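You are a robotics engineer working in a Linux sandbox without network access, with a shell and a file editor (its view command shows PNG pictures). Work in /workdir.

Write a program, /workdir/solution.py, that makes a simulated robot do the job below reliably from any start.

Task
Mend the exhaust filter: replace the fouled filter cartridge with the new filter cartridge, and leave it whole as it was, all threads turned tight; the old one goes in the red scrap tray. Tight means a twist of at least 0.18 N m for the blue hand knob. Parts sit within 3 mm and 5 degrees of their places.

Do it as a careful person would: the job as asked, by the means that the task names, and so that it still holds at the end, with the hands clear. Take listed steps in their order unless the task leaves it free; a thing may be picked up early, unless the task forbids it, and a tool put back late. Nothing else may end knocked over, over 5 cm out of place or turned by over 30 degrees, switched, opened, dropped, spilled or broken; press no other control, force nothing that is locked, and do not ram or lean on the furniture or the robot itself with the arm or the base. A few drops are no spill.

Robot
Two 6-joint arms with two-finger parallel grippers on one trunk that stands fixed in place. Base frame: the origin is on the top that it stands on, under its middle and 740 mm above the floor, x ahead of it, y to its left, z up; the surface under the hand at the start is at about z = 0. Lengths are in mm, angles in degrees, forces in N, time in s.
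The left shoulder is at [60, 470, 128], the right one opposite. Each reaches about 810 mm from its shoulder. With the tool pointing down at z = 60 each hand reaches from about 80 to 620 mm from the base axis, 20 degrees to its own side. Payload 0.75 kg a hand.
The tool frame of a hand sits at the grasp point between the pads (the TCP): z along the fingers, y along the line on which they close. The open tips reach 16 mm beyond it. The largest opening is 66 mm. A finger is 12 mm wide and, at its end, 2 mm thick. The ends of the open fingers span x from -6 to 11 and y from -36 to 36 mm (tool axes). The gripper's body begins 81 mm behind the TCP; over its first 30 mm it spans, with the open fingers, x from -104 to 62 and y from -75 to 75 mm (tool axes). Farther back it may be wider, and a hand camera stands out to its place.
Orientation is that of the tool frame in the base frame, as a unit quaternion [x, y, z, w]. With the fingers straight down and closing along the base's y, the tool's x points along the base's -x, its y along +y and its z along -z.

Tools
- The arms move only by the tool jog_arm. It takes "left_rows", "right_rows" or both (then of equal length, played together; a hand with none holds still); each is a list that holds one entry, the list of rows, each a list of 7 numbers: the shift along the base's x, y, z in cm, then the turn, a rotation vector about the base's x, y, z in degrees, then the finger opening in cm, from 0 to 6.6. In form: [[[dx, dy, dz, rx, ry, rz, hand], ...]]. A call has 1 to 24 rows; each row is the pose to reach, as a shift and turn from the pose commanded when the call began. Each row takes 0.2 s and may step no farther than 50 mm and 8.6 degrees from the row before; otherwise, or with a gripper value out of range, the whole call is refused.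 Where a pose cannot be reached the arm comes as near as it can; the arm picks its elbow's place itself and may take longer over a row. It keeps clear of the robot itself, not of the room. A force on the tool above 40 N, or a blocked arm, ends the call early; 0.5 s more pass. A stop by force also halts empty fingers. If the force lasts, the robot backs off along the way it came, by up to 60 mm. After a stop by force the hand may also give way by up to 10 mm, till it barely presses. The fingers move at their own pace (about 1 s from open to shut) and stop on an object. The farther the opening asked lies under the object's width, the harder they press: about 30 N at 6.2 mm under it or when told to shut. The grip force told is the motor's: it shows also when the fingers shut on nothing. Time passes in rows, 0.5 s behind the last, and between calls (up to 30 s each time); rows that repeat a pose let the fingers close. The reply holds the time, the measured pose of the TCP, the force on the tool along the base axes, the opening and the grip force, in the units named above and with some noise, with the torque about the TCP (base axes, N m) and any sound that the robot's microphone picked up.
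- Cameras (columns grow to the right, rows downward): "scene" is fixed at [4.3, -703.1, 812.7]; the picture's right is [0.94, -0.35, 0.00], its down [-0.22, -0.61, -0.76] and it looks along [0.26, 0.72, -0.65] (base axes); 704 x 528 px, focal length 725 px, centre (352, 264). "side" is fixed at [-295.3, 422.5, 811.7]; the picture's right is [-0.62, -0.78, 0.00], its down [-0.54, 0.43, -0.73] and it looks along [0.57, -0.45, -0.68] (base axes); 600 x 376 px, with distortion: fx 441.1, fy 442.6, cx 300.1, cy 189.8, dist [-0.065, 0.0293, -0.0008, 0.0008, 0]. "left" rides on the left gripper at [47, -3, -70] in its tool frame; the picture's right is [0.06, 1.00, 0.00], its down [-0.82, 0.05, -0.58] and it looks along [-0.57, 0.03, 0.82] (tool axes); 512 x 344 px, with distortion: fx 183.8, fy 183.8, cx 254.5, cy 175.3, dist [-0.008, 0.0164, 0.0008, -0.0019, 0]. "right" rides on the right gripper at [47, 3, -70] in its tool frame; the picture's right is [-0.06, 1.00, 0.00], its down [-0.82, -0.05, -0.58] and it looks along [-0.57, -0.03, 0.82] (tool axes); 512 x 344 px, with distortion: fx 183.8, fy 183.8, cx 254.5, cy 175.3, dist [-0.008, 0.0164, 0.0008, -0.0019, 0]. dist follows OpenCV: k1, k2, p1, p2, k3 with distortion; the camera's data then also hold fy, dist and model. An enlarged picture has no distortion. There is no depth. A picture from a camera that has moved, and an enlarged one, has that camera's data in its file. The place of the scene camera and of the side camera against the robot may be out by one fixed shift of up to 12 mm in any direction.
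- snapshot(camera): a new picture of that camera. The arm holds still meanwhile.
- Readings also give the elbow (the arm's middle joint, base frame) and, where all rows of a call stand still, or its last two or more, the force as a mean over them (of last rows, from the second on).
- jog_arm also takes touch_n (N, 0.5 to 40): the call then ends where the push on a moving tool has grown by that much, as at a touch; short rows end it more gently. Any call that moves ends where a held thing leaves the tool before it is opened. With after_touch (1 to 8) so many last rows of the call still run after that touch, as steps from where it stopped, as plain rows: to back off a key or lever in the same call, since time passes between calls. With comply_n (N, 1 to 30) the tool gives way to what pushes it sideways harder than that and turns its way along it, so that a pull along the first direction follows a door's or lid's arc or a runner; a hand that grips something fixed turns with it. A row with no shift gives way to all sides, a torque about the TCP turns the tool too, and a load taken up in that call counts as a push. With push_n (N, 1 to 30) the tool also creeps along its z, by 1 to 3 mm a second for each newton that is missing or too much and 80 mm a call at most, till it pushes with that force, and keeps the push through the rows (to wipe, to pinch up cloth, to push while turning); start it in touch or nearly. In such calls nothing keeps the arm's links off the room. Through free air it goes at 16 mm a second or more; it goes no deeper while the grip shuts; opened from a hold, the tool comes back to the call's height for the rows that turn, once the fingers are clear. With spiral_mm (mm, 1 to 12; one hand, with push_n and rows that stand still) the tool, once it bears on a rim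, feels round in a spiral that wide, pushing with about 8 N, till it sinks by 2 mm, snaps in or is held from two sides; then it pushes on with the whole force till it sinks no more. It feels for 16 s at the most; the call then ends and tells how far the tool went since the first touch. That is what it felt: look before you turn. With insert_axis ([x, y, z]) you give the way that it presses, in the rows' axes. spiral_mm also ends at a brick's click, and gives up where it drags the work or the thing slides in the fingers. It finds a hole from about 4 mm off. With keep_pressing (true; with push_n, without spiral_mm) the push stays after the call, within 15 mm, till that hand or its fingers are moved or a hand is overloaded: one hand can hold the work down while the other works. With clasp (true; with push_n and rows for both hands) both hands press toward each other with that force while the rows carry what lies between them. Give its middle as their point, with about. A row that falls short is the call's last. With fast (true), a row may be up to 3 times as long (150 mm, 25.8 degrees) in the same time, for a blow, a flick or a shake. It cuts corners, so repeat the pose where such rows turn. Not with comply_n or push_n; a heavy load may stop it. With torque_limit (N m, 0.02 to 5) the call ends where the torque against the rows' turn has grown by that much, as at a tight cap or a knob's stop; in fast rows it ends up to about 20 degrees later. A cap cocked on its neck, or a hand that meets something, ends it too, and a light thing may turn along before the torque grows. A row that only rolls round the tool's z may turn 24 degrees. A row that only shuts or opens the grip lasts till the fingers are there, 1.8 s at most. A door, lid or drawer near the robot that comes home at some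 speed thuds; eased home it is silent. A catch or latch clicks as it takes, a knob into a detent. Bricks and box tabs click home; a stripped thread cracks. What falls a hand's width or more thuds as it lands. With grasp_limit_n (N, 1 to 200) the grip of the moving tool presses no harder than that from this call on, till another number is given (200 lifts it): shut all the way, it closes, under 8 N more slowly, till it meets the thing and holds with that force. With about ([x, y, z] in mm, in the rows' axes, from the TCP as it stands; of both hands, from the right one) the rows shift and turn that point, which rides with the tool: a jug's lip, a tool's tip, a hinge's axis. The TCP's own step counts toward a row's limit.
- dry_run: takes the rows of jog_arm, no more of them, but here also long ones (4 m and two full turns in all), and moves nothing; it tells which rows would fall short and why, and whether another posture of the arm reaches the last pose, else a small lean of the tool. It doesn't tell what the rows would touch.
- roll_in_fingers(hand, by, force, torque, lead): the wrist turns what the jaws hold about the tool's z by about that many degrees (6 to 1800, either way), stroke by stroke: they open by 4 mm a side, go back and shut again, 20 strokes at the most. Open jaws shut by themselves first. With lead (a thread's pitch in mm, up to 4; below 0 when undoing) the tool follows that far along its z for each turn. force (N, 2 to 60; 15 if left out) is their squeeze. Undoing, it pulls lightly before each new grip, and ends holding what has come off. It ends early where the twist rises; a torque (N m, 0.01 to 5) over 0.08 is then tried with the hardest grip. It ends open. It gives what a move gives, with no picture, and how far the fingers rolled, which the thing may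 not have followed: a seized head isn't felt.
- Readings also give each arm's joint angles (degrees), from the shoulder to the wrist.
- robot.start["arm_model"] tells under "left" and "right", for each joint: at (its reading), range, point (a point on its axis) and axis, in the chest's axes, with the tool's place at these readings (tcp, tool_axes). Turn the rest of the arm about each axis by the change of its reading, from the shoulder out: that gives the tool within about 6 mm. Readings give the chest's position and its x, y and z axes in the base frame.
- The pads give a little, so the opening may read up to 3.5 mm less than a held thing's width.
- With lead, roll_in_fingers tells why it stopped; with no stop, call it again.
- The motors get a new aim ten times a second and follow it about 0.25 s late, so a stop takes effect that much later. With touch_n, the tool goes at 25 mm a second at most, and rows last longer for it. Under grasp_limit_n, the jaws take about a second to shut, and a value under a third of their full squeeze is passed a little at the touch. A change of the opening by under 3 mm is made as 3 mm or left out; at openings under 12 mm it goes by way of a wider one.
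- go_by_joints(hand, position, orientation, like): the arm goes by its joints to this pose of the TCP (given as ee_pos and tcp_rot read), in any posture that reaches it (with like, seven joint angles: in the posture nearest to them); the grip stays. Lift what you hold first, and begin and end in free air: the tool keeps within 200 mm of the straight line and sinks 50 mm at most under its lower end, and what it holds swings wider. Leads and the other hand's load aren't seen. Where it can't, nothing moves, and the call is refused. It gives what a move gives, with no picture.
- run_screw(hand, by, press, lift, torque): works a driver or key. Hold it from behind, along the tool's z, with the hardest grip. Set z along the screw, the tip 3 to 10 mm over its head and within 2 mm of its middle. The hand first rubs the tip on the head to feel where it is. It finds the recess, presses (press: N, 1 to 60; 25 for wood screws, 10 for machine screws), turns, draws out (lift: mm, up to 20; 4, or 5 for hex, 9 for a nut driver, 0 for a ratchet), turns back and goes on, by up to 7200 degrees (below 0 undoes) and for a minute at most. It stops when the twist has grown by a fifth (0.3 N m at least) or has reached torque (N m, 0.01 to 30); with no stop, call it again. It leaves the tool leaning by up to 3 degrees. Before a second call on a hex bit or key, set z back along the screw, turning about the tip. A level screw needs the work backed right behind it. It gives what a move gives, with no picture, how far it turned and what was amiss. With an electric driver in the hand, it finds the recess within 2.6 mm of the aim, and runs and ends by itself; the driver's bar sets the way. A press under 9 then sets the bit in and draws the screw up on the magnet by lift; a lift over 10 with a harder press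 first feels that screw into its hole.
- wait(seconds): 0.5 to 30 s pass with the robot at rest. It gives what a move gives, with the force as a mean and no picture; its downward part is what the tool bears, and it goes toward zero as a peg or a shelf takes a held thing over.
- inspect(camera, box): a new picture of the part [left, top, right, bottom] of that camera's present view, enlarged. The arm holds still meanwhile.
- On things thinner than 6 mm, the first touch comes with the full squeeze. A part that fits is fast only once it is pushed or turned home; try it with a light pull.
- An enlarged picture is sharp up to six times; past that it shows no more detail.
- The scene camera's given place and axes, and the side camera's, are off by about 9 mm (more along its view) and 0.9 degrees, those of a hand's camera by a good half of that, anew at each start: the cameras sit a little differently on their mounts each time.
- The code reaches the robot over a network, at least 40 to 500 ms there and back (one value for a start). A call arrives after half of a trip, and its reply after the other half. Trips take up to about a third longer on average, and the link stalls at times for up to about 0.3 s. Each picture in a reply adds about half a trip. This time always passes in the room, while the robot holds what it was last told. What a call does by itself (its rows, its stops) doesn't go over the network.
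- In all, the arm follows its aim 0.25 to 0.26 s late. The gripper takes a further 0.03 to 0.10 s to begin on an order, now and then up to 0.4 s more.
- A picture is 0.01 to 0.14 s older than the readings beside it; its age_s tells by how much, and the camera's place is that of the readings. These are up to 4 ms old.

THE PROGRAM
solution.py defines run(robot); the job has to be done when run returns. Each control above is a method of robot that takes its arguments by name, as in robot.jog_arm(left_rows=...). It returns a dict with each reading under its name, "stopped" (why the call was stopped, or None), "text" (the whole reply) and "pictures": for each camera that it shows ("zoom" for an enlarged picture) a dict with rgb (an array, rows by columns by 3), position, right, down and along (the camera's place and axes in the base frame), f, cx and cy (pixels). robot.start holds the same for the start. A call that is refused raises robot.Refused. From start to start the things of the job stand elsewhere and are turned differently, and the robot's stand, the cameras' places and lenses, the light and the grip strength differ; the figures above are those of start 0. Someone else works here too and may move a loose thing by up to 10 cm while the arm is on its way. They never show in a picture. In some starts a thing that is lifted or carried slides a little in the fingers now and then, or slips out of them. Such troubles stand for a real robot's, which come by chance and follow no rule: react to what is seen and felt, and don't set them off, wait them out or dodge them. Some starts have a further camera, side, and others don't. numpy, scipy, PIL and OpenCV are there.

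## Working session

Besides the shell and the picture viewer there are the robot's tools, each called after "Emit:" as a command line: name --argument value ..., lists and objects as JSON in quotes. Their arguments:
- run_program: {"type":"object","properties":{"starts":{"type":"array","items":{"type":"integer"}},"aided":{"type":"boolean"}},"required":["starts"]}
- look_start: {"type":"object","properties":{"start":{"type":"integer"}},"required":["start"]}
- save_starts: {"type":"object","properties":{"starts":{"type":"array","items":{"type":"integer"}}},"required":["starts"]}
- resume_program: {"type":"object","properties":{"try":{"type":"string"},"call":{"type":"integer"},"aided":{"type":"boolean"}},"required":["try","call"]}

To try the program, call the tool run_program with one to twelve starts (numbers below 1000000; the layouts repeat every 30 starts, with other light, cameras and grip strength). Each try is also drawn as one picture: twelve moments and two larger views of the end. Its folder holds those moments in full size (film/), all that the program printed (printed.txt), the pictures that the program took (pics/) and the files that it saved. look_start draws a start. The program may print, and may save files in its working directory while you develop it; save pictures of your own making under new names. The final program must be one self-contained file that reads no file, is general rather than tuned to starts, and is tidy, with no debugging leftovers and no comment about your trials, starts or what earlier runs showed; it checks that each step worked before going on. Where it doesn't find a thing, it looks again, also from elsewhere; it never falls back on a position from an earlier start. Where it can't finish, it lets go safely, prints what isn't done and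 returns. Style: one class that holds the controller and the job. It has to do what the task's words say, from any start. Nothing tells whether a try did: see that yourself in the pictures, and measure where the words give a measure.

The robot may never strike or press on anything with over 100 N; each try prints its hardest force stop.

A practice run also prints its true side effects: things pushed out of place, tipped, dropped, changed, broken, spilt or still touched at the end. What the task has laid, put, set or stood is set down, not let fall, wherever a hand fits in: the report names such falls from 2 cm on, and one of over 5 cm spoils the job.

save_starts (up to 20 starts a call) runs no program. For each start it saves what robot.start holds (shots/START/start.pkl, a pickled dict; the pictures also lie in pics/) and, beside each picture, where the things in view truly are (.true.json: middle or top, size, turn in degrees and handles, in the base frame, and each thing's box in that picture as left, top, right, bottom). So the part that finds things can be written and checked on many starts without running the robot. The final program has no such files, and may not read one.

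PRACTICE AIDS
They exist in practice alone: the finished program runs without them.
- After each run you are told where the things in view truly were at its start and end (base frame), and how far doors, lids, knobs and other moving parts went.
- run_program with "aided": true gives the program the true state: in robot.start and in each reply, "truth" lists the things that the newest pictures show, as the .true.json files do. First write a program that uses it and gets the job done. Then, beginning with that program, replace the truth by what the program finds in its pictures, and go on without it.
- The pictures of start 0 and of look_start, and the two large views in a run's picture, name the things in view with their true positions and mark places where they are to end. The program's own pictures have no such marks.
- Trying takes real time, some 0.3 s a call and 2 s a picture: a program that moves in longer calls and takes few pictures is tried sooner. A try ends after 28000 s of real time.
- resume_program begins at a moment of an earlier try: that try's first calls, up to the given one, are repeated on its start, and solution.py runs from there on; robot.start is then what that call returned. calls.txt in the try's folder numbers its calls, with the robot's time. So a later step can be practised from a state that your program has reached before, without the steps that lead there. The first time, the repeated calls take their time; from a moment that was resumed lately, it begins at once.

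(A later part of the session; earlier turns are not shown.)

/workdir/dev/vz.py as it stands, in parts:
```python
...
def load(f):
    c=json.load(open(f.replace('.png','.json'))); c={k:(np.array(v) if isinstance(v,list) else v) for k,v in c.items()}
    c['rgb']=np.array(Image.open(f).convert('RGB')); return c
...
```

```bash
cd /workdir; cat runs/014_start5/printed.txt | cut -c1-150
```

```text
stair [ 0.  0. -0.  0.  0.  0.] [ 0.21  0.63  0.08 -0.14  0.07  0.07] [3.9 6.5 2.2] [-0.13, 0.06, -0.01]
stair [ 0.1   0.2  -0.2   0.1   0.14  0.1 ] [ 0.2   0.62  0.08 -0.14  0.08  0.06] [3.  4.9 0.1] [-0.02, -0.05, 0.03]
stair [ 0.2   0.4  -0.4   0.2   0.28  0.2 ] [ 0.21  0.59  0.12 -0.14  0.07  0.07] [1.2 2.9 0.5] [-0.15, 0.02, -0.01]
stair [ 0.3   0.6  -0.6   0.3   0.42  0.3 ] [ 0.36  0.53  0.08 -0.06  0.48  0.21] [-2.7 -3.4 -3.1] [0.09, -0.11, 0.02]
stair [ 0.4   0.8  -0.8   0.4   0.56  0.4 ] [ 0.49  0.6  -0.09  0.04  0.64  0.35] [-1.9 -3.5 -3.7] [0.04, -0.08, 0.03]
stair [ 0.5  1.  -1.   0.5  0.7  0.5] [ 0.67  0.5  -0.02  0.    0.51  0.53] [-2.3 -3.7 -2.6] [-0.02, -0.03, -0.01]
stair [ 0.6   1.2  -1.2   0.6   0.84  0.6 ] [ 0.67  0.57 -0.33  0.26  0.78  0.52] [-3.1 -4.8 -3.2] [0.11, -0.11, 0.0]
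stair [ 0.7   1.4  -1.4   0.7   0.98  0.7 ] [ 0.87  0.55 -0.3   0.26  0.77  0.72] [-2.6 -3.5 -1.1] [0.0, -0.05, 0.0]
stair [ 0.8   1.6  -1.6   0.8   1.12  0.8 ] [ 0.92  0.92 -0.74  0.4   1.05  0.77] [-3.  -6.5 -2.6] [0.09, -0.11, 0.03]
stair [ 0.7   1.4  -1.4   0.7   0.98  0.7 ] [ 0.88  0.99 -0.89  0.49  1.19  0.74] [-2.  -4.8 -2.6] [0.07, -0.09, -0.01]
stair [ 0.6   1.2  -1.2   0.6   0.84  0.6 ] [ 0.8   1.01 -0.92  0.57  0.85  0.65] [2.2 4.3 2.7] [-0.16, 0.01, 0.02]
stair [ 0.5  1.  -1.   0.5  0.7  0.5] [ 0.64  1.   -0.85  0.57  0.79  0.49] [2.3 3.9 2.1] [-0.14, 0.02, 0.01]
stair [ 0.4   0.8  -0.8   0.4   0.56  0.4 ] [ 0.71  0.95 -0.64  0.22  0.54  0.56] [3.9 4.9 2.5] [-0.09, 0.1, 0.03]
stair [ 0.3   0.6  -0.6   0.3   0.42  0.3 ] [ 0.66  0.93 -0.43  0.26  0.52  0.51] [2.5 5.5 2.1] [-0.08, 0.12, -0.05]
stair [ 0.2   0.4  -0.4   0.2   0.28  0.2 ] [ 0.5   0.96 -0.5   0.25  0.55  0.35] [2.6 4.8 1.5] [-0.04, 0.07, 0.02]
stair [ 0.1   0.2  -0.2   0.1   0.14  0.1 ] [ 0.38  0.73  0.11 -0.04  0.    0.23] [4.  7.2 2.6] [-0.1, 0.12, -0.01]
stair [ 0.  0. -0.  0.  0.  0.] [ 0.46  0.62  0.22 -0.23 -0.11  0.32] [3.1 5.7 0.5] [-0.04, 0.07, 0.0]
stair [-0.1  -0.2   0.2  -0.1  -0.14 -0.1 ] [ 0.25  0.58  0.19 -0.24 -0.05  0.11] [4.  6.3 1.3] [-0.01, 0.02, -0.01]
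stair [-0.2  -0.4   0.4  -0.2  -0.28 -0.2 ] [-0.03  0.09  0.64 -0.15 -0.37 -0.05] [3.6 6.4 1.4] [-0.09, 0.07, 0.0]
stair [-0.3  -0.6   0.6  -0.3  -0.42 -0.3 ] [-0.13  0.06  0.65 -0.15 -0.34 -0.27] [3.  5.6 2. ] [-0.02, 0.04, -0.02]
stair [-0.4  -0.8   0.8  -0.4  -0.56 -0.4 ] [-0.17 -0.32  0.97 -0.48 -0.62 -0.3 ] [3.9 7.2 2.4] [-0.04, 0.12, 0.01]
stair [-0.5 -1.   1.  -0.5 -0.7 -0.5] [-0.19 -0.28  0.94 -0.54 -0.53 -0.32] [4.  6.8 1.8] [-0.12, 0.16, -0.01]
stair [-0.6  -1.2   1.2  -0.6  -0.84 -0.6 ] [-0.44 -0.44  1.1  -0.48 -0.63 -0.57] [4.  5.4 1.5] [0.02, 0.04, -0.01]
stair [-0.7  -1.4   1.4  -0.7  -0.98 -0.7 ] [-0.47 -0.72  1.27 -0.87 -0.77 -0.59] [4.6 6.3 2.1] [-0.1, 0.1, -0.02]
stair [-0.8  -1.6   1.6  -0.8  -1.12 -0.8 ] [-0.5  -0.79  1.39 -0.87 -0.82 -0.62] [3.4 6.8 2.9] [-0.09, 0.12, -0.02]
stair [-0.7  -1.4   1.4  -0.7  -0.98 -0.7 ] [-0.54 -0.85  1.42 -0.86 -0.78 -0.66] [4.3 5.6 1.6] [-0.11, 0.1, 0.0]
stair [-0.6  -1.2   1.2  -0.6  -0.84 -0.6 ] [-0.53 -0.88  1.43 -0.86 -0.77 -0.65] [ 1.1  2.1 -0.2] [-0.04, -0.05, 0.0]
stair [-0.5 -1.   1.  -0.5 -0.7 -0.5] [-0.48 -0.89  1.45 -0.87 -0.78 -0.6 ] [2.7 2.1 1. ] [-0.07, 0.05, 0.02]
stair [-0.4  -0.8   0.8  -0.4  -0.56 -0.4 ] [-0.47 -0.9   1.46 -0.87 -0.78 -0.59] [2.1 3.2 0.2] [-0.1, 0.03, 0.01]
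stair [-0.3  -0.6   0.6  -0.3  -0.42 -0.3 ] [-0.28 -0.92  1.47 -0.77 -0.7  -0.41] [ 0.1 -1.8 -1.7] [0.11, -0.14, 0.04]
stair [-0.2  -0.4   0.4  -0.2  -0.28 -0.2 ] [-0.11 -0.93  1.45 -0.77 -0.68 -0.23] [-1.4 -3.2 -2.7] [0.14, -0.17, 0.0]
stair [-0.1  -0.2   0.2  -0.1  -0.14 -0.1 ] [-0.1  -0.88  1.34 -0.61 -0.65 -0.23] [-2.8 -4.4 -2.3] [0.08, -0.11, 0.02]
stair [-0. -0.  0. -0. -0. -0.] [ 0.05 -0.72  0.9  -0.38 -0.09 -0.09] [-3.1 -4.2 -3.6] [0.08, -0.11, 0.05]
jump [ 0.75  1.5  -1.5   0.75  1.05  0.75] [ 0.74  0.65 -0.38  0.47  0.61  0.48] [-3.7 -5.7 -3.2] [0.08, -0.13, 0.04]
jump [ 0.75  1.5  -1.5   0.75  1.05  0.75] [ 0.71  0.63 -0.38  0.53  0.54  0.45] [-3.5 -5.3 -2. ] [0.15, -0.09, 0.0]
jump [ 0.75  1.5  -1.5   0.75  1.05  0.75] [ 0.72  0.64 -0.42  0.53  0.56  0.46] [-2.2 -4.2 -3. ] [0.11, -0.14, 0.0]
jump [-0.75 -1.5   1.5  -0.75 -1.05 -0.75] [-0.65 -0.83  1.4  -0.61 -0.77 -0.66] [4.3 5.9 3.4] [-0.06, 0.13, 0.02]
jump [-0.75 -1.5   1.5  -0.75 -1.05 -0.75] [-0.67 -0.94  1.65 -0.71 -0.96 -0.68] [3.6 5.9 2.2] [-0.11, 0.09, 0.0]
jump [-0.75 -1.5   1.5  -0.75 -1.05 -0.75] [-0.67 -0.97  1.68 -0.71 -0.97 -0.68] [3.5 6.8 2.5] [-0.08, 0.1, 0.02]
jump [ 0.6   1.2  -1.2   0.6   0.84  0.6 ] [ 0.73  0.55 -0.24  0.16  0.65  0.81] [-3.8 -5.  -2.8] [0.13, -0.12, -0.01]
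jump [ 0.6   1.2  -1.2   0.6   0.84  0.6 ] [ 0.69  0.62 -0.36  0.26  0.75  0.78] [-2.6 -6.4 -2.7] [0.11, -0.11, 0.0]
jump [ 0.6   1.2  -1.2   0.6   0.84  0.6 ] [ 0.71  0.65 -0.42  0.26  0.78  0.79] [-2.7 -4.7 -3.1] [0.11, -0.1, 0.01]
jump [-0.6  -1.2   1.2  -0.6  -0.84 -0.6 ] [-0.32 -0.5   0.98 -0.77 -0.64 -0.22] [3.3 6.1 2.7] [-0.08, 0.14, -0.01]
jump [-0.6  -1.2   1.2  -0.6  -0.84 -0.6 ] [-0.3  -0.59  1.14 -0.87 -0.77 -0.19] [3.7 6.5 1.8] [-0.14, 0.09, 0.0]
jump [-0.6  -1.2   1.2  -0.6  -0.84 -0.6 ] [-0.31 -0.6   1.16 -0.87 -0.77 -0.2 ] [4.6 5.8 1.3] [-0.12, 0.09, -0.03]
jump [ 0.45  0.9  -0.9   0.45  0.63  0.45] [ 0.54  0.17  0.14 -0.02  0.27  0.62] [-3.4 -6.3 -3.1] [0.06, -0.13, -0.03]
jump [ 0.45  0.9  -0.9   0.45  0.63  0.45] [ 0.57  0.21  0.09 -0.02  0.28  0.66] [-3.4 -5.3 -3.2] [0.09, -0.1, 0.03]
jump [ 0.45  0.9  -0.9   0.45  0.63  0.45] [0.54 0.17 0.12 0.04 0.19 0.62] [-3.  -4.5 -2.8] [0.05, -0.15, 0.01]
jump [-0.45 -0.9   0.9  -0.45 -0.63 -0.45] [-0.18 -0.29  0.95 -0.54 -0.53 -0.08] [4.4 8.2 2. ] [-0.08, 0.1, 0.02]
jump [-0.45 -0.9   0.9  -0.45 -0.63 -0.45] [-0.22 -0.37  1.07 -0.54 -0.57 -0.12] [3.6 6.2 1. ] [-0.09, 0.1, -0.02]
jump [-0.45 -0.9   0.9  -0.45 -0.63 -0.45] [-0.22 -0.37  1.05 -0.54 -0.55 -0.12] [3.4 6.1 2.8] [-0.06, 0.16, -0.04]
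jump [ 0.3   0.6  -0.6   0.3   0.42  0.3 ] [ 0.39 -0.12  0.25 -0.21  0.34  0.36] [-2.7 -5.3 -3.1] [0.07, -0.1, 0.0]
jump [ 0.3   0.6  -0.6   0.3   0.42  0.3 ] [ 0.43 -0.04  0.18 -0.11  0.38  0.51] [-2.  -3.5 -0.8] [-0.02, 0.01, 0.01]
jump [ 0.3   0.6  -0.6   0.3   0.42  0.3 ] [ 0.44 -0.    0.16 -0.11  0.37  0.41] [-2.  -3.4 -1.5] [-0.07, 0.0, -0.01]
jump [-0.3  -0.6   0.6  -0.3  -0.42 -0.3 ] [ 0.11 -0.07  0.6  -0.54 -0.41  0.21] [3.7 6.7 2.5] [-0.13, 0.12, -0.03]
jump [-0.3  -0.6   0.6  -0.3  -0.42 -0.3 ] [ 0.08 -0.09  0.63 -0.54 -0.42  0.18] [3.6 5.8 2.3] [-0.11, 0.11, -0.02]
jump [-0.3  -0.6   0.6  -0.3  -0.42 -0.3 ] [ 0.09 -0.12  0.67 -0.54 -0.42  0.18] [3.6 5.2 2. ] [-0.08, 0.11, -0.02]
sh [0. 0. 0. 0. 0. 0.] [ 0.09 -0.1   0.61 -0.41 -0.16  0.19] [-1.5 -2.7 -4. ] [0.09, -0.08, 0.01]
sh [0.  0.2 0.  0.  0.  0. ] [ 0.1  -0.09  0.55 -0.41 -0.12  0.19] [ 1.   0.2 -0.2] [-0.15, 0.03, 0.03]
sh [0.  0.4 0.  0.  0.  0. ] [ 0.1  -0.09  0.55 -0.25 -0.16  0.19] [ 0.7 -0.1  0.4] [-0.12, 0.07, -0.01]
sh [0.  0.6 0.  0.  0.  0. ] [ 0.09 -0.15  0.61 -0.19 -0.25  0.18] [-1.3 -1.9 -1. ] [0.01, -0.04, 0.02]
sh [0.  0.8 0.  0.  0.  0. ] [ 0.06  0.04  0.56 -0.18  0.02  0.14] [-2.1 -2.5 -1. ] [-0.07, 0.08, 0.02]
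sh [0. 1. 0. 0. 0. 0.] [ 0.11  0.    0.64 -0.25 -0.34  0.2 ] [-1.1 -0.7  1.8] [-0.1, 0.08, 0.0]
sh [0.  1.2 0.  0.  0.  0. ] [ 0.04  0.51  0.53 -0.2  -0.16  0.13] [-2.  -2.6 -1.2] [0.14, -0.1, -0.01]
sh [0.  1.4 0.  0.  0.  0. ] [ 0.1   0.65  0.67 -0.26 -0.35  0.19] [-1.6 -3.8 -1. ] [-0.01, -0.01, 0.02]
sh [0.  1.6 0.  0.  0.  0. ] [ 0.1   0.72  0.58 -0.26 -0.33  0.19] [ 1.3 -0.2  1.5] [-0.12, 0.04, 0.03]
sh [0.  1.4 0.  0.  0.  0. ] [ 0.11  0.71  0.63 -0.26 -0.37  0.2 ] [-0.8 -2.1 -0.2] [0.04, -0.01, 0.02]
sh [0.  1.2 0.  0.  0.  0. ] [ 0.09  0.7   0.64 -0.22 -0.21  0.18] [-2.4 -3.3 -1.9] [0.12, -0.06, 0.01]
sh [0. 1. 0. 0. 0. 0.] [ 0.1   0.79  0.51 -0.24  0.09  0.19] [-1.6 -3.7 -2.1] [0.09, -0.07, 0.05]
sh [0.  0.8 0.  0.  0.  0. ] [ 0.1   0.72  0.58 -0.22 -0.17  0.19] [-0.1 -1.1  0.2] [-0.13, 0.01, -0.02]
sh [0.  0.6 0.  0.  0.  0. ] [ 0.11  0.74  0.54 -0.22 -0.15  0.2 ] [ 0.  -0.2 -0.6] [-0.04, -0.04, -0.02]
sh [0.  0.4 0.  0.  0.  0. ] [ 0.12  0.72  0.52 -0.22 -0.11  0.21] [-0.3 -0.7 -2.7] [0.09, -0.1, -0.01]
sh [0.  0.2 0.  0.  0.  0. ] [ 0.09  0.7   0.51 -0.16 -0.18  0.18] [2.8 4.6 0.5] [-0.12, 0.06, 0.0]
sh [0. 0. 0. 0. 0. 0.] [ 0.1   0.6   0.62 -0.16 -0.19  0.19] [ 0.7  1.6 -3. ] [0.13, -0.1, 0.02]
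sh [-0.  -0.2 -0.  -0.  -0.  -0. ] [ 0.1   0.57  0.6  -0.16 -0.14  0.19] [ 1.3  1.8 -2.7] [0.14, -0.1, 0.01]
sh [-0.  -0.4 -0.  -0.  -0.  -0. ] [ 0.13  0.28  0.42 -0.24  0.02  0.22] [ 2.   4.6 -0.8] [-0.08, 0.11, -0.01]
sh [-0.  -0.6 -0.  -0.  -0.  -0. ] [ 0.12  0.06  0.44 -0.21 -0.03  0.21] [ 2.4  3.4 -1.2] [0.07, -0.04, -0.02]
sh [-0.  -0.8 -0.  -0.  -0.  -0. ] [ 0.09 -0.18  0.5  -0.19 -0.11  0.18] [ 2.1  3.4 -0.7] [0.06, -0.05, 0.02]
sh [-0. -1. -0. -0. -0. -0.] [ 0.14 -0.31  0.32 -0.23  0.04  0.23] [ 2.7  3.6 -1. ] [0.09, -0.04, 0.02]
sh [-0.  -1.2 -0.  -0.  -0.  -0. ] [ 0.12 -0.57  0.36 -0.2   0.02  0.21] [1.4 3.5 0.4] [0.05, -0.02, 0.03]
sh [-0.  -1.4 -0.  -0.  -0.  -0. ] [ 0.08 -0.82  0.36 -0.08  0.06  0.17] [3.1 4.4 1.1] [-0.02, 0.02, -0.01]
el [0. 0. 0. 0. 0. 0.] [ 0.18 -0.87  0.43 -0.28 -0.08  0.27] [-1.3 -1.5 -0.4] [0.13, -0.02, 0.01]
el [0.  0.  0.2 0.  0.  0. ] [ 0.12 -0.85  0.46 -0.18 -0.07  0.21] [1.9 0.5 3. ] [-0.09, 0.09, -0.03]
el [0.  0.  0.4 0.  0.  0. ] [ 0.12 -0.75  0.94 -0.2  -0.4   0.21] [1.9 2.  3.1] [-0.09, 0.11, 0.02]
el [0.  0.  0.6 0.  0.  0. ] [ 0.11 -0.74  1.17 -0.23 -0.38  0.2 ] [1.  1.8 1. ] [-0.03, 0.07, 0.0]
el [0.  0.  0.8 0.  0.  0. ] [ 0.07 -0.75  1.26 -0.15 -0.15  0.16] [-0.4 -1.9  0.2] [0.12, -0.1, -0.02]
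el [0. 0. 1. 0. 0. 0.] [ 0.1  -0.75  1.28 -0.21 -0.07  0.19] [-0.1 -0.4  1.7] [0.04, -0.06, 0.02]
el [0.  0.  1.2 0.  0.  0. ] [ 0.09 -0.77  1.36 -0.21 -0.13  0.18] [1.  0.7 1. ] [-0.08, 0.03, 0.01]
el [0.  0.  1.4 0.  0.  0. ] [ 0.1  -0.74  1.52 -0.18 -0.16  0.19] [ 0.1 -0.3  2. ] [0.11, -0.11, 0.02]
el [0.  0.  1.6 0.  0.  0. ] [ 0.12 -0.69  1.61 -0.2  -0.04  0.21] [1.2 0.9 3.2] [0.02, -0.05, 0.0]
el [0.  0.  1.4 0.  0.  0. ] [ 0.15 -0.67  1.62 -0.26  0.02  0.24] [-0.6 -1.9  0.8] [0.12, -0.1, -0.01]
el [0.  0.  1.2 0.  0.  0. ] [ 0.12 -0.7   1.76 -0.22  0.07  0.21] [-1.9 -3.6 -1.1] [0.12, -0.09, 0.01]
el [0. 0. 1. 0. 0. 0.] [ 0.12 -0.73  1.79 -0.32  0.01  0.21] [-2.  -5.1 -2.4] [-0.01, -0.04, -0.01]
el [0.  0.  0.8 0.  0.  0. ] [ 0.14 -0.65  1.68 -0.22  0.11  0.23] [-2.4 -5.  -1.4] [-0.04, -0.04, 0.01]
el [0.  0.  0.6 0.  0.  0. ] [ 0.13 -0.57  1.56 -0.1  -0.05  0.21] [-1.9 -2.8 -1.5] [-0.17, 0.04, 0.0]
el [0.  0.  0.4 0.  0.  0. ] [ 0.13 -0.54  1.38 -0.04  0.    0.21] [-1.5 -4.  -3.2] [0.04, -0.08, 0.01]
el [0.  0.  0.2 0.  0.  0. ] [ 0.13 -0.58  1.28 -0.08 -0.02  0.21] [-3.1 -3.4 -2.1] [-0.14, 0.02, -0.02]
el [0. 0. 0. 0. 0. 0.] [ 0.09 -0.59  0.81 -0.03 -0.05  0.18] [-2.6 -3.9 -3.5] [0.11, -0.13, 0.01]
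el [-0.  -0.  -0.2 -0.  -0.  -0. ] [ 0.14 -0.6   0.81 -0.33 -0.22  0.23] [-1.6 -1.5 -1.3] [-0.07, 0.14, 0.02]
el [-0.  -0.  -0.4 -0.  -0.  -0. ] [ 0.16 -0.53  0.47 -0.36 -0.11  0.25] [-1.6 -5.4 -2.6] [0.11, -0.01, 0.0]
el [-0.  -0.  -0.6 -0.  -0.  -0. ] [ 0.11 -0.61  0.36 -0.28 -0.27  0.2 ] [-0.8 -1.  -1.2] [-0.15, 0.07, 0.02]
el [-0.  -0.  -0.8 -0.  -0.  -0. ] [ 0.11 -0.56  0.27 -0.28 -0.22  0.2 ] [-1.7 -3.2 -2.7] [0.0, -0.06, -0.04]
el [-0. -0. -1. -0. -0. -0.] [ 0.11 -0.57 -0.11 -0.26 -0.1   0.2 ] [-2.6 -4.5 -3.6] [0.08, -0.13, 0.03]
el [-0.  -0.  -1.2 -0.  -0.  -0. ] [ 0.16 -0.47 -0.42 -0.35  0.06  0.25] [-1.5 -1.9 -0.2] [-0.14, 0.0, -0.01]
el [-0.  -0.  -1.4 -0.  -0.  -0. ] [ 0.13 -0.49 -0.45 -0.29  0.01  0.22] [-2.1 -5.4 -2.8] [-0.02, -0.04, 0.01]
```

```bash
cd /workdir; python3 - <<'E'
import pickle,numpy as np
np.set_printoptions(precision=2,suppress=True,linewidth=170)
L=pickle.load(open('runs/014_start5/log.pkl','rb'))
for tag,c,q,r in L[-40:]:
    j=np.array(r['right_joint angles'])[[0,1,3,4,5,6]]+[0,11.31,-11.31,0,0,0]
    print(tag,c-L[0][1],'joints',j-L[0][1],'ik-j',q-j,r['right_ee_pos'],r['right_tcp_rot'])
E
```

```text
sh [0.  1.6 0.  0.  0.  0. ] joints [ 0.12  0.75  0.53 -0.21 -0.27  0.08] ik-j [-0.02 -0.03  0.05 -0.05 -0.05  0.11] [263.8, -141.1, 209.2] [0.002, 1.0, -0.004, -0.003]
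sh [0.  1.4 0.  0.  0.  0. ] joints [ 0.12  0.75  0.53 -0.21 -0.27  0.08] ik-j [-0.   -0.04  0.1  -0.05 -0.09  0.12] [263.7, -141.1, 209.0] [0.002, 1.0, -0.004, -0.003]
sh [0.  1.2 0.  0.  0.  0. ] joints [ 0.12  0.75  0.53 -0.21 -0.17  0.08] ik-j [-0.02 -0.05  0.11 -0.01 -0.04  0.1 ] [263.4, -141.6, 209.0] [0.002, 1.0, -0.005, -0.004]
sh [0. 1. 0. 0. 0. 0.] joints [ 0.12  0.85  0.53 -0.21  0.03  0.08] ik-j [-0.02 -0.06 -0.01 -0.03  0.06  0.11] [263.2, -142.0, 209.1] [0.002, 1.0, -0.007, -0.005]
sh [0.  0.8 0.  0.  0.  0. ] joints [ 0.12  0.85  0.53 -0.21 -0.07  0.08] ik-j [-0.02 -0.13  0.06 -0.01 -0.1   0.11] [263.4, -141.5, 209.2] [0.002, 1.0, -0.005, -0.004]
sh [0.  0.6 0.  0.  0.  0. ] joints [ 0.12  0.85  0.43 -0.21 -0.07  0.08] ik-j [-0.01 -0.11  0.12 -0.01 -0.07  0.12] [263.4, -141.4, 209.3] [0.002, 1.0, -0.005, -0.004]
sh [0.  0.4 0.  0.  0.  0. ] joints [ 0.12  0.75  0.43 -0.11 -0.07  0.08] ik-j [ 0.   -0.03  0.09 -0.11 -0.04  0.13] [263.3, -141.4, 209.5] [0.002, 1.0, -0.005, -0.004]
sh [0.  0.2 0.  0.  0.  0. ] joints [ 0.12  0.75  0.43 -0.11 -0.07  0.08] ik-j [-0.02 -0.05  0.09 -0.05 -0.1   0.1 ] [263.4, -141.2, 209.7] [0.002, 1.0, -0.004, -0.004]
sh [0. 0. 0. 0. 0. 0.] joints [ 0.12  0.75  0.43 -0.11 -0.07  0.08] ik-j [-0.02 -0.15  0.19 -0.05 -0.11  0.11] [263.1, -141.6, 209.8] [0.002, 1.0, -0.004, -0.004]
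sh [ 0.  -0.2  0.   0.   0.   0. ] joints [ 0.12  0.75  0.43 -0.11  0.03  0.08] ik-j [-0.01 -0.18  0.17 -0.05 -0.17  0.11] [263.0, -141.7, 210.1] [0.002, 1.0, -0.004, -0.004]
sh [ 0.  -0.4  0.   0.   0.   0. ] joints [ 0.12  0.35  0.43 -0.11 -0.07  0.08] ik-j [ 0.02 -0.07 -0.01 -0.13  0.09  0.14] [262.9, -142.0, 213.0] [0.002, 1.0, -0.002, -0.002]
sh [ 0.  -0.6  0.   0.   0.   0. ] joints [ 0.12  0.15  0.33 -0.11 -0.07  0.08] ik-j [ 0.   -0.09  0.11 -0.1   0.04  0.13] [262.8, -142.2, 214.4] [0.002, 1.0, 0.0, -0.001]
sh [ 0.  -0.8  0.   0.   0.   0. ] joints [ 0.12 -0.15  0.33 -0.11 -0.07  0.08] ik-j [-0.02 -0.03  0.17 -0.08 -0.04  0.1 ] [262.7, -142.5, 215.7] [0.002, 1.0, 0.002, 0.0]
sh [ 0. -1.  0.  0.  0.  0.] joints [ 0.12 -0.35  0.33 -0.11  0.03  0.08] ik-j [ 0.02  0.04 -0.   -0.12  0.01  0.15] [262.5, -142.5, 217.5] [0.002, 1.0, 0.003, 0.001]
sh [ 0.  -1.2  0.   0.   0.   0. ] joints [ 0.12 -0.55  0.33 -0.11  0.03  0.08] ik-j [ 0.   -0.02  0.03 -0.09 -0.01  0.13] [262.3, -142.9, 219.1] [0.002, 1.0, 0.005, 0.002]
sh [ 0.  -1.4  0.   0.   0.   0. ] joints [ 0.12 -0.75  0.33 -0.11  0.03  0.08] ik-j [-0.04 -0.07  0.03  0.03  0.03  0.09] [261.9, -143.3, 220.7] [0.002, 1.0, 0.007, 0.002]
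el [0. 0. 0. 0. 0. 0.] joints [ 0.12 -0.75  0.33 -0.11 -0.07  0.08] ik-j [ 0.06 -0.12  0.1  -0.17 -0.01  0.19] [262.0, -143.2, 220.7] [0.002, 1.0, 0.007, 0.004]
el [0.  0.  0.2 0.  0.  0. ] joints [ 0.12 -0.75  0.43 -0.11 -0.07  0.08] ik-j [-0.   -0.1   0.03 -0.07  0.    0.13] [262.0, -143.3, 220.4] [0.002, 1.0, 0.007, 0.003]
el [0.  0.  0.4 0.  0.  0. ] joints [ 0.12 -0.75  0.93 -0.11 -0.37  0.08] ik-j [ 0.01 -0.    0.02 -0.09 -0.02  0.13] [261.8, -143.7, 217.2] [0.002, 1.0, 0.005, 0.002]
el [0.  0.  0.6 0.  0.  0. ] joints [ 0.12 -0.75  1.13 -0.11 -0.37  0.08] ik-j [-0.01  0.01  0.04 -0.12 -0.01  0.12] [261.5, -144.5, 215.9] [0.002, 1.0, 0.003, 0.001]
el [0.  0.  0.8 0.  0.  0. ] joints [ 0.12 -0.75  1.23 -0.21 -0.17  0.08] ik-j [-0.05  0.    0.03  0.06  0.03  0.08] [260.9, -145.5, 215.5] [0.002, 1.0, 0.001, -0.001]
el [0. 0. 1. 0. 0. 0.] joints [ 0.12 -0.75  1.23 -0.21 -0.07  0.08] ik-j [-0.02 -0.    0.06 -0.    0.    0.11] [260.7, -145.8, 215.4] [0.002, 1.0, 0.0, -0.001]
el [0.  0.  1.2 0.  0.  0. ] joints [ 0.12 -0.65  1.23 -0.21 -0.07  0.08] ik-j [-0.02 -0.12  0.13 -0.   -0.06  0.1 ] [260.7, -145.9, 215.1] [0.002, 1.0, 0.0, -0.001]
el [0.  0.  1.4 0.  0.  0. ] joints [ 0.12 -0.65  1.43 -0.21 -0.17  0.08] ik-j [-0.02 -0.09  0.1   0.03  0.01  0.11] [260.3, -146.2, 214.1] [0.002, 1.0, -0.001, -0.002]
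el [0.  0.  1.6 0.  0.  0. ] joints [ 0.12 -0.65  1.63 -0.21 -0.17  0.08] ik-j [ 0.01 -0.04 -0.02  0.01  0.13  0.13] [259.9, -146.7, 213.3] [0.002, 1.0, -0.003, -0.003]
el [0.  0.  1.4 0.  0.  0. ] joints [ 0.12 -0.65  1.63 -0.21 -0.07  0.08] ik-j [ 0.04 -0.02 -0.01 -0.05  0.1   0.16] [259.8, -146.9, 213.1] [0.002, 1.0, -0.004, -0.003]
el [0.  0.  1.2 0.  0.  0. ] joints [ 0.12 -0.55  1.63 -0.21  0.13  0.08] ik-j [-0.   -0.15  0.13 -0.01 -0.05  0.13] [259.5, -147.6, 212.6] [0.002, 1.0, -0.005, -0.004]
el [0. 0. 1. 0. 0. 0.] joints [ 0.12 -0.55  1.63 -0.21  0.13  0.18] ik-j [ 0.   -0.18  0.17 -0.11 -0.12  0.03] [259.8, -147.7, 212.6] [0.002, 1.0, -0.005, -0.003]
el [0.  0.  0.8 0.  0.  0. ] joints [ 0.12 -0.55  1.63 -0.11  0.13  0.18] ik-j [ 0.02 -0.1   0.05 -0.11 -0.02  0.05] [259.5, -147.3, 212.7] [0.002, 1.0, -0.005, -0.004]
el [0.  0.  0.6 0.  0.  0. ] joints [ 0.12 -0.55  1.53 -0.11 -0.07  0.18] ik-j [ 0.01 -0.03  0.03  0.01  0.03  0.03] [259.8, -146.2, 212.8] [0.002, 1.0, -0.003, -0.004]
el [0.  0.  0.4 0.  0.  0. ] joints [ 0.12 -0.55  1.43 -0.11 -0.07  0.18] ik-j [ 0.01  0.01 -0.05  0.07  0.07  0.03] [259.9, -145.6, 213.5] [0.002, 1.0, -0.002, -0.004]
el [0.  0.  0.2 0.  0.  0. ] joints [ 0.12 -0.55  1.23 -0.01 -0.07  0.18] ik-j [ 0.01 -0.03  0.06 -0.07  0.06  0.03] [260.2, -145.4, 214.3] [0.002, 1.0, -0.001, -0.003]
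el [0. 0. 0. 0. 0. 0.] joints [ 0.12 -0.55  0.73 -0.01 -0.07  0.18] ik-j [-0.02 -0.04  0.09 -0.02  0.02 -0.  ] [261.2, -143.9, 216.8] [0.002, 1.0, 0.003, -0.001]
el [ 0.   0.  -0.2  0.   0.   0. ] joints [ 0.12 -0.55  0.73 -0.31 -0.17  0.18] ik-j [ 0.02 -0.06  0.09 -0.01 -0.04  0.05] [262.1, -143.8, 216.9] [0.002, 1.0, 0.003, 0.002]
el [ 0.   0.  -0.4  0.   0.   0. ] joints [ 0.12 -0.55  0.43 -0.31 -0.17  0.18] ik-j [ 0.04  0.02  0.05 -0.05  0.07  0.07] [262.6, -143.0, 218.2] [0.002, 1.0, 0.004, 0.003]
el [ 0.   0.  -0.6  0.   0.   0. ] joints [ 0.12 -0.45  0.23 -0.31 -0.17  0.18] ik-j [-0.01 -0.16  0.14  0.03 -0.1   0.02] [263.1, -142.3, 219.3] [0.002, 1.0, 0.007, 0.004]
el [ 0.   0.  -0.8  0.   0.   0. ] joints [ 0.12 -0.45  0.23 -0.31 -0.17  0.18] ik-j [-0.01 -0.12  0.04  0.03 -0.05  0.02] [263.2, -142.1, 219.5] [0.002, 1.0, 0.007, 0.004]
el [ 0.  0. -1.  0.  0.  0.] joints [ 0.12 -0.45 -0.17 -0.31 -0.07  0.18] ik-j [-0.01 -0.12  0.07  0.05 -0.03  0.02] [263.6, -141.3, 221.5] [0.002, 1.0, 0.009, 0.005]
el [ 0.   0.  -1.2  0.   0.   0. ] joints [ 0.12 -0.45 -0.37 -0.21 -0.07  0.18] ik-j [ 0.04 -0.02 -0.05 -0.14  0.13  0.07] [264.0, -140.7, 222.5] [0.002, 1.0, 0.009, 0.006]
el [ 0.   0.  -1.4  0.   0.   0. ] joints [ 0.12 -0.45 -0.47 -0.21 -0.07  0.18] ik-j [ 0.01 -0.04  0.02 -0.08  0.08  0.04] [264.1, -140.5, 222.8] [0.002, 1.0, 0.01, 0.006]
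```

```bash
cd /workdir; for s in 5 11 15 25; do head -18 runs/013_start$s/printed.txt | cut -c1-175; echo; done
```

```text
far    err [ 0.8  0.6 -3. ] [0.57 0.11 0.  ] dq [ 7.33  6.54 -6.1  -0.38 -0.62  7.44] eq [ 0.05  0.45 -0.06 -0.22  0.15 -0.02] sag [0. 0. 0. 0. 0. 0.] F [-3.2 -6.4 -4.7]
       err [ 1.6  1.8 -3. ] [ 0.34 -0.11  0.  ] dq [ 0.03  0.08 -0.13 -0.07 -0.28  0.01] eq [ 0.08  0.54 -0.19 -0.3  -0.13 -0.01] sag [-0.08 -0.54  0.19  0.36 -0.02  0.03] F [
down   err [-2.2 -1.1 -0.1] [-0.11  0.23  0.23] dq [ -0.03  -4.11  19.89   0.55 -15.99   0.3 ] eq [ 0.05 -0.42  0.6   0.26 -0.15  0.29] sag [-0.08 -0.54  0.19  0.36 -0.02  0.0
       err [-1.5 -1.6  0. ] [-0.11  0.23  0.23] dq [-0.12 -0.01 -0.01 -0.    0.02 -0.12] eq [-0.07 -0.43  0.59  0.26 -0.14  0.17] sag [-0.07 -0.11 -0.4   0.01  0.11 -0.14] F [
       err [-0.5 -0.4  0.5] [ 0.    0.11 -0.23] dq [ 0.05  0.35 -0.58 -0.16  0.27 -0.41] eq [-0.02 -0.08  0.01  0.1   0.13 -0.24] sag [-0.05 -0.04 -0.41 -0.08 -0.02  0.1 ] F [
       err [ 0.7 -0.2  0.7] [-0.11 -0.34  0.23] dq [ 0.03 -0.08  0.07 -0.32 -0.34  0.47] eq [ 0.01 -0.15  0.08 -0.23 -0.21  0.23] sag [-0.06  0.11 -0.49  0.14  0.19 -0.13] F [
down   err [-0.7 -0.5 -1.5] [ 0.11  0.11 -0.23] dq [ 0.01  0.14  5.96  0.26 -5.66 -0.44] eq [ 0.03 -0.03  0.33  0.03 -0.14 -0.2 ] sag [-0.06  0.11 -0.49  0.14  0.19 -0.13] F [
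       err [-0.7 -1.2 -2.3] [0.46 0.23 0.23] dq [-0.01  0.14 -0.03 -0.09  0.25  0.45] eq [ 0.02  0.1   0.3  -0.05  0.11  0.25] sag [-0.08  0.04 -0.79  0.2   0.08 -0.38] F [-1.
       err [-0.2  0.6 -1.4] [-0.11  0.11 -0.23] dq [-0.03 -0.03 -0.13  0.21 -0.38 -0.5 ] eq [-0.01  0.07  0.17  0.16 -0.27 -0.25] sag [-0.07 -0.03 -0.96  0.04  0.36 -0.14] F [
       err [ 1.1 -0.7  0.9] [ 0.11 -0.34  0.23] dq [-0.   -0.14 -0.24 -0.51  0.33  0.48] eq [-0.01 -0.07 -0.07 -0.35  0.06  0.24] sag [-0.06  0.04 -0.89  0.39  0.3  -0.37] F [
down   err [-0.7  0.   1.6] [-0.34 -0.   -0.34] dq [ 0.   -0.09  1.91  0.54 -2.02 -0.6 ] eq [-0.01 -0.3   0.11  0.19 -0.1  -0.37] sag [-0.06  0.04 -0.89  0.39  0.3  -0.37] F [
       err [-0.5  0.3 -1.2] [ 0.11  0.23 -0.34] dq [ 0.03  0.47 -0.11 -0.06  0.15  0.03] eq [ 0.02  0.17 -0.    0.13  0.06 -0.34] sag [-0.08  0.17 -0.88  0.23  0.25 -0.01] F [
       err [-0.6  0.5  0.4] [ 0.    0.23 -0.  ] dq [-0.   -0.07 -0.21  0.06  0.18  0.34] eq [ 0.01  0.1  -0.21  0.19  0.24 -0.  ] sag [-0.09  0.08 -0.67  0.04  0.01 -0.01] F [
       err [1.  0.4 0.4] [-0.   -0.23  0.34] dq [-0.01 -0.02  0.02 -0.39 -0.25  0.37] eq [ 0.01  0.08 -0.19 -0.19 -0.02  0.37] sag [-0.1  -0.   -0.48  0.23  0.02 -0.37] F [5.3
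up     err [-0.9  0.6 -2.1] [-0.11  0.23 -0.34] dq [ 0.02 -0.23 -6.84  0.45  7.23 -0.67] eq [ 0.03  0.01  0.39  0.25 -0.37 -0.31] sag [-0.1  -0.   -0.48  0.23  0.02 -0.37] F [
       err [ 0.2 -0.2  1.7] [ 0.11 -0.11 -0.34] dq [ 0.01  0.02 -0.76 -0.41  0.74 -0.01] eq [ 0.04  0.03 -0.37 -0.16  0.37 -0.31] sag [-0.16 -0.03 -0.51  0.3   0.03 -0.06] F [
       err [ 0.5  0.4 -0.5] [-0.11 -0.23  0.11] dq [-0.   -0.07  0.51  0.03 -0.7   0.46] eq [ 0.03 -0.04  0.15 -0.13 -0.33  0.14] sag [-0.2   0.   -0.66  0.43  0.36 -0.2 ] F [
       err [-0.9  0.9 -0.4] [-0.23  0.34  0.11] dq [-0.06  0.08 -0.14  0.54  0.26 -0.04] eq [-0.03  0.05  0.01  0.41 -0.07  0.11] sag [-0.17 -0.04 -0.67  0.01  0.42 -0.31] F [

far    err [-0.6  0.3 -2. ] [0.57 0.23 0.23] dq [ 6.59 -5.74 11.81  0.1  -6.32  7.09] eq [ 0.1   0.38 -0.17 -0.01  0.4   0.32] sag [0. 0. 0. 0. 0. 0.] F [4.3 9.3 6.5]
       err [-0.6  1.  -0.2] [-0.34  0.    0.23] dq [-0.03 -0.51  0.4   0.15 -0.82  0.02] eq [ 0.06 -0.13  0.23  0.14 -0.42  0.34] sag [-0.06 -0.26 -0.06 -0.13  0.02 -0.34] F [
down   err [-1.  -1.8 -1.3] [ 0.   -0.11 -0.34] dq [ -3.64  16.08 -10.75  -0.25  -5.06  -4.29] eq [ 0.05 -0.89  1.79 -0.11 -0.95 -0.32] sag [-0.06 -0.26 -0.06 -0.13  0.02 -0.3
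       err [1.6 0.  0.3] [-0.11  0.   -0.11] dq [-0.23  1.04 -2.12  0.16  1.03  0.03] eq [-0.18  0.16 -0.33  0.05  0.07 -0.28] sag [ 0.07  0.47 -1.52 -0.18  0.72 -0.06] F [ -5
       err [-0.1  1.   0.4] [ 0.   -0.23 -0.23] dq [ 0.33  0.06 -0.12 -0.27  0.06  0.14] eq [ 0.14  0.21 -0.45 -0.21  0.13 -0.14] sag [-0.07  0.26 -1.07  0.03  0.58  0.09] F [
       err [-0.7  0.4 -1.7] [0.34 0.   0.11] dq [0.01 0.02 0.38 0.05 0.01 0.37] eq [ 0.15  0.24 -0.07 -0.16  0.15  0.23] sag [-0.23  0.02 -1.    0.19  0.44 -0.14] F [ 5.7 11. 
down   err [ 0.9 -0.3 -1.1] [0.11 0.23 0.23] dq [-0.32 -1.94  9.05  0.31 -7.21 -0.14] eq [-0.17  0.2  -0.13  0.15  0.13  0.08] sag [-0.23  0.02 -1.    0.19  0.44 -0.14] F [ 6.
       err [ 0.6 -0.9 -0.8] [-0.23  0.   -0.23] dq [ 0.02 -0.59  0.94 -0.05 -0.76 -0.45] eq [-0.15 -0.39  0.81  0.1  -0.63 -0.36] sag [-0.01  0.21 -1.67  0.08  0.93  0.14] F [
       err [-0.1 -0.6  3.6] [-0.11 -0.11  0.34] dq [ 0.15  0.21 -1.2  -0.16  1.04  0.7 ] eq [ 0.   -0.18 -0.39 -0.05  0.42  0.34] sag [-0.01  0.38 -1.28  0.13  0.51 -0.19] F [
       err [-0.5  0.6  0.2] [-0.11  0.23 -0.11] dq [-0.02  0.28  0.19  0.31 -0.31 -0.44] eq [-0.02  0.1  -0.21  0.26  0.11 -0.1 ] sag [ 0.01  0.29 -1.07 -0.12  0.41 -0.09] F [
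down   err [-0.1  0.4 -3.5] [ 0.23  0.11 -0.11] dq [ 0.05 -0.19  2.95 -0.26 -2.5   0.02] eq [ 0.03  0.24  0.26 -0.   -0.25 -0.08] sag [ 0.01  0.29 -1.07 -0.12  0.41 -0.09] F [
       err [0.3 0.2 0.5] [-0.11 -0.11  0.23] dq [-0.03 -0.29 -0.28 -0.05  0.16  0.31] eq [ 0.   -0.05 -0.02 -0.05 -0.09  0.22] sag [ 0.01  0.09 -1.06 -0.07  0.5  -0.29] F [ 0.
       err [0.6 0.7 1.6] [-0.23 -0.23 -0.23] dq [ 0.01  0.04 -0.28 -0.05  0.09 -0.45] eq [ 0.01 -0.01 -0.3  -0.1  -0.   -0.22] sag [-0.01  0.1  -0.76  0.03  0.5  -0.07] F [ 1.
       err [-1.2 -1.  -2.2] [0.23 0.34 0.11] dq [-0.03 -0.1   0.9   0.31 -0.13  0.35] eq [-0.01 -0.11  0.6   0.21 -0.14  0.12] sag [ 0.    0.2  -1.36 -0.18  0.64 -0.19] F [3.1
up     err [ 0.9 -0.6  1.5] [-0.34 -0.46 -0.23] dq [ -0.01   1.8  -11.56  -0.47   8.88  -0.44] eq [-0.02 -0.53  0.63 -0.26 -0.61 -0.32] sag [ 0.    0.2  -1.36 -0.18  0.64 -0.1
       err [ 0.3 -0.1  0.3] [-0.   -0.11 -0.23] dq [ 0.03  0.51 -0.66  0.16  0.6   0.06] eq [ 0.   -0.02 -0.03 -0.11 -0.01 -0.25] sag [-0.    0.76 -1.97  0.03  1.25  0.06] F [
       err [-0.6 -0.1 -1.1] [0.23 0.23 0.23] dq [ 0.01  0.17 -0.01  0.21  0.21  0.52] eq [ 0.02  0.15 -0.04  0.11  0.2   0.27] sag [-0.02  0.61 -1.93 -0.07  1.06 -0.21] F [-1.
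       err [-0.3  0.2  0.9] [ 0.    0.11 -0.34] dq [-0.01  0.02 -0.43 -0.    0.15 -0.59] eq [ 0.    0.17 -0.47  0.11  0.35 -0.32] sag [-0.02  0.44 -1.46 -0.18  0.7   0.1 ] F [

far    err [ 0.1  1.1 -3.1] [ 1.15 -0.23  0.23] dq [ 45.87  15.32 -14.52  -0.59  -0.57  45.95] eq [ 0.36  0.79 -0.4  -0.61  0.61  0.43] sag [ 0. -0.  0.  0.  0.  0.] F [-3.3 -
       err [-0.4  2.2 -2. ] [ 0.34 -0.23 -0.23] dq [-0.01 -0.31  0.18  0.27 -0.63 -0.4 ] eq [ 0.35  0.48 -0.22 -0.34 -0.01  0.03] sag [-0.61 -0.48  0.22  0.8  -0.24 -0.12] F [
down   err [-0.2 -1.1 -0.2] [0.11 0.11 0.11] dq [ -0.41  -2.53  17.33   0.41 -14.9    0.02] eq [-0.07 -0.11  0.18  0.07  0.08  0.05] sag [-0.61 -0.48  0.22  0.8  -0.24 -0.12] 
       err [ 0.6  0.2 -0.4] [-0.34  0.    0.11] dq [-0.07 -0.03  0.07  0.05 -0.52 -0.07] eq [-0.14 -0.14  0.25  0.12 -0.43 -0.03] sag [-0.47 -0.34 -0.03  0.68  0.11 -0.15] F [
       err [-0.2 -1.7 -1.4] [0.46 0.34 0.11] dq [-0.01  0.19 -0.04  0.05  0.72 -0.01] eq [-0.15  0.05  0.21  0.17  0.29 -0.04] sag [-0.32 -0.38 -0.24  0.51 -0.18 -0.11] F [-1.
       err [ 1.2  1.1 -0.6] [-0.23 -0.11  0.34] dq [ 0.05  0.06 -0.23 -0.2  -0.63  0.28] eq [-0.1   0.11 -0.02 -0.03 -0.34  0.24] sag [-0.22 -0.49 -0.23  0.54  0.16 -0.35] F [
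down   err [-1.  -0.9  1.3] [ 0.11 -0.23 -0.11] dq [ 0.34 -0.04  5.42 -0.22 -5.1  -0.1 ] eq [ 0.24 -0.23  0.03 -0.26  0.23  0.15] sag [-0.22 -0.49 -0.23  0.54  0.16 -0.35] F [
       err [-1.1 -0.1 -0.5] [-0.    0.11 -0.11] dq [-0.14  0.17  0.13  0.36 -0.3  -0.18] eq [ 0.1  -0.05  0.16  0.11 -0.07 -0.03] sag [-0.45 -0.21 -0.39  0.57  0.01 -0.47] F [
       err [-0.1 -0.1 -0.9] [ 0.23  0.   -0.11] dq [-0.05  0.19 -0.16 -0.19  0.15 -0.03] eq [ 0.05  0.13  0.   -0.08  0.08 -0.06] sag [-0.5  -0.35 -0.39  0.65 -0.07 -0.41] F [
       err [ 0.1 -0.   0.6] [-0.11  0.11  0.23] dq [-0.14 -0.19 -0.06  0.22 -0.04  0.18] eq [-0.09 -0.05 -0.05  0.15  0.03  0.12] sag [-0.41 -0.3  -0.34  0.5  -0.1  -0.54] F [
down   err [0.4 0.4 1. ] [-0.46 -0.11 -0.11] dq [ 0.03  0.04  1.8  -0.1  -2.24 -0.3 ] eq [-0.06 -0.24  0.1   0.05 -0.34 -0.18] sag [-0.41 -0.3  -0.34  0.5  -0.1  -0.54] F [0. 
       err [ 0.3 -0.3 -0.9] [ 0.11  0.11 -0.11] dq [-0.03  0.32 -0.03  0.02  0.33 -0.04] eq [-0.1   0.08  0.07  0.07 -0.01 -0.22] sag [-0.27 -0.15 -0.41  0.38 -0.09 -0.32] F [
       err [ 0.4 -0.6 -0.9] [ 0.46 -0.23  0.  ] dq [ 0.21  0.09 -0.11 -0.44  0.23  0.38] eq [ 0.11  0.17 -0.04 -0.37  0.22  0.16] sag [-0.38 -0.32 -0.37  0.76 -0.32 -0.47] F [
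       err [0.  0.4 0.6] [-0.   -0.23  0.  ] dq [ 0.03 -0.17 -0.08  0.15 -0.18  0.01] eq [ 0.14  0.01 -0.12 -0.22  0.04  0.17] sag [-0.52 -0.32 -0.24  0.97 -0.36 -0.64] F [ 0.
up     err [-0.2  1.3 -0.5] [-0.34  0.11 -0.11] dq [-0.16 -0.49 -6.84  0.44  7.12 -0.31] eq [-0.02  0.03  0.06  0.22 -0.37 -0.14] sag [-0.52 -0.32 -0.24  0.97 -0.36 -0.64] F [
       err [-0.8 -0.7  0.8] [0.11 0.23 0.  ] dq [ 0.01 -0.09 -0.14 -0.05  0.7   0.12] eq [-0.02 -0.05 -0.08  0.18  0.32 -0.02] sag [-0.5  -0.3  -0.22  0.73 -0.31 -0.62] F [-0.
       err [0.9 0.1 1.1] [-0.34  0.11  0.  ] dq [-0.23 -0.06  0.02  0.05 -0.43 -0.23] eq [-0.25 -0.11 -0.07  0.22 -0.1  -0.25] sag [-0.26 -0.19 -0.15  0.51 -0.21 -0.38] F [0.3
       err [-0.1 -0.2 -1.1] [ 0.23 -0.11  0.  ] dq [ 0.35  0.19  0.18 -0.41  0.09  0.35] eq [ 0.1   0.08  0.11 -0.18 -0.01  0.1 ] sag [-0.36 -0.26 -0.26  0.69 -0.19 -0.48] F [

far    err [ 0.1 -1.1 -3.4] [-0.57 -0.11  0.23] dq [-37.22  22.65 -23.42   0.21   0.8  -37.05] eq [-0.17  0.42  0.09  0.29 -0.    0.14] sag [ 0.  0.  0.  0. -0.  0.] F [-1.6  
       err [ 0.1 -0.8  0.2] [-0.46 -0.11 -0.34] dq [ 0.03  0.09 -0.85 -0.04  0.65 -0.55] eq [-0.14  0.52 -0.76  0.25  0.64 -0.41] sag [ 0.21 -0.52  0.66 -0.46 -0.64  0.27] F [
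down   err [-0.4 -0.  -5.7] [-0.34  0.    0.34] dq [ 4.89 13.93 -5.01 -0.12 -9.    5.52] eq [-0.1   0.03  1.06  0.13 -0.77  0.26] sag [ 0.21 -0.52  0.66 -0.46 -0.64  0.27] F [
       err [ 0.3 -0.9  0.1] [ 0.23 -0.11 -0.  ] dq [ 0.08 -0.01 -1.11 -0.11  0.54 -0.28] eq [-0.02  0.02 -0.05  0.02 -0.23 -0.01] sag [ 0.33 -0.54 -0.35 -0.61 -0.01  0.28] F [
       err [ 0.1 -0.4 -0.8] [ 0.11  0.   -0.11] dq [ 0.03 -0.04  0.24 -0.06 -0.05 -0.1 ] eq [ 0.01 -0.02  0.19 -0.04 -0.28 -0.11] sag [ 0.31 -0.51 -0.54 -0.57  0.26  0.39] F [
       err [-0.1  0.1 -0.8] [-0.11  0.11  0.46] dq [ 0.01  0.09 -0.15 -0.02  0.31  0.58] eq [ 0.02  0.07  0.05 -0.06  0.03  0.47] sag [ 0.29 -0.58 -0.58 -0.51  0.23 -0.08] F [
down   err [-0.4  0.7 -1.1] [-0.46  0.23 -0.34] dq [-0.01 -0.63  6.82  0.02 -5.83 -0.81] eq [ 0.01  0.22 -0.13 -0.04  0.43 -0.34] sag [ 0.29 -0.58 -0.58 -0.51  0.23 -0.08] F [
       err [-0.2  0.3 -0.6] [ 0.11  0.   -0.23] dq [ 0.   -0.4   0.53  0.   -0.75  0.12] eq [ 0.01 -0.18  0.39 -0.04 -0.32 -0.22] sag [ 0.29 -0.62 -0.84 -0.44  0.13  0.15] F [
       err [ 0.8 -0.4  2.5] [ 0.34 -0.23  0.11] dq [ 0.03  0.03 -0.65  0.13  0.31  0.38] eq [ 0.04 -0.14 -0.25  0.09 -0.01  0.16] sag [ 0.25 -0.48 -0.59 -0.52  0.14 -0.01] F [
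       err [ 0.3  1.  -0.1] [-0.23  0.   -0.46] dq [ 0.01  0.12  0.3  -0.    0.19 -0.57] eq [ 0.04 -0.02  0.05  0.08  0.18 -0.41] sag [ 0.21 -0.46 -0.64 -0.61 -0.05  0.4 ] F [
down   err [-0.9 -0.8  0.4] [0.34 0.34 0.34] dq [ 0.01 -0.12  2.   -0.53 -2.29  0.8 ] eq [ 0.05 -0.06  0.02 -0.45 -0.15  0.39] sag [ 0.21 -0.46 -0.64 -0.61 -0.05  0.4 ] F [ 1.
       err [ 0.2 -0.1  0.4] [0.11 0.   0.34] dq [-0.02  0.01 -0.02  0.4   0.09 -0.01] eq [ 0.04 -0.05 -0.   -0.04 -0.06  0.38] sag [ 0.12 -0.41 -0.64 -0.28  0.01 -0.03] F [-1.
       err [0.4 0.2 0.2] [-0.11 -0.   -0.11] dq [ 0.    0.12 -0.16  0.09  0.25 -0.46] eq [ 0.04  0.08 -0.16  0.04  0.19 -0.08] sag [ 0.08 -0.49 -0.48 -0.32 -0.18  0.05] F [-1.
       err [-0.5 -0.4 -0.1] [-0.11 -0.23 -0.11] dq [-0.22 -0.02  0.08  0.21 -0.15 -0.21] eq [-0.18  0.06 -0.08  0.26  0.04 -0.29] sag [ 0.26 -0.55 -0.4  -0.57 -0.22  0.34] F [
up     err [ 0.6 -1.2 -0. ] [ 0.57 -0.11  0.23] dq [ 0.24  0.62 -8.68 -0.36  7.46  0.56] eq [ 0.06 -0.17  0.28 -0.11 -0.68  0.27] sag [ 0.26 -0.55 -0.4  -0.57 -0.22  0.34] F [
       err [0.3 0.3 0.8] [-0.11  0.11  0.23] dq [ 0.02  0.3  -0.63  0.04  1.06  0.02] eq [ 0.07  0.13 -0.36 -0.06  0.38  0.29] sag [ 0.19 -0.51 -0.32 -0.51  0.08  0.05] F [-3.
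       err [ 0.4 -0.1  1. ] [-0.11  0.11 -0.23] dq [-0.01  0.12 -0.22 -0.    0.11 -0.47] eq [ 0.07  0.24 -0.58 -0.07  0.49 -0.17] sag [ 0.12 -0.75  0.25 -0.45 -0.4   0.22] F [
       err [ 0.2 -0.2 -4.3] [-0.11  0.11  0.  ] dq [-0.03 -0.21  1.36  0.   -1.15  0.2 ] eq [ 0.04  0.03  0.78 -0.06 -0.66  0.03] sag [ 0.08 -0.78 -0.53 -0.38  0.26  0.19] F [
```

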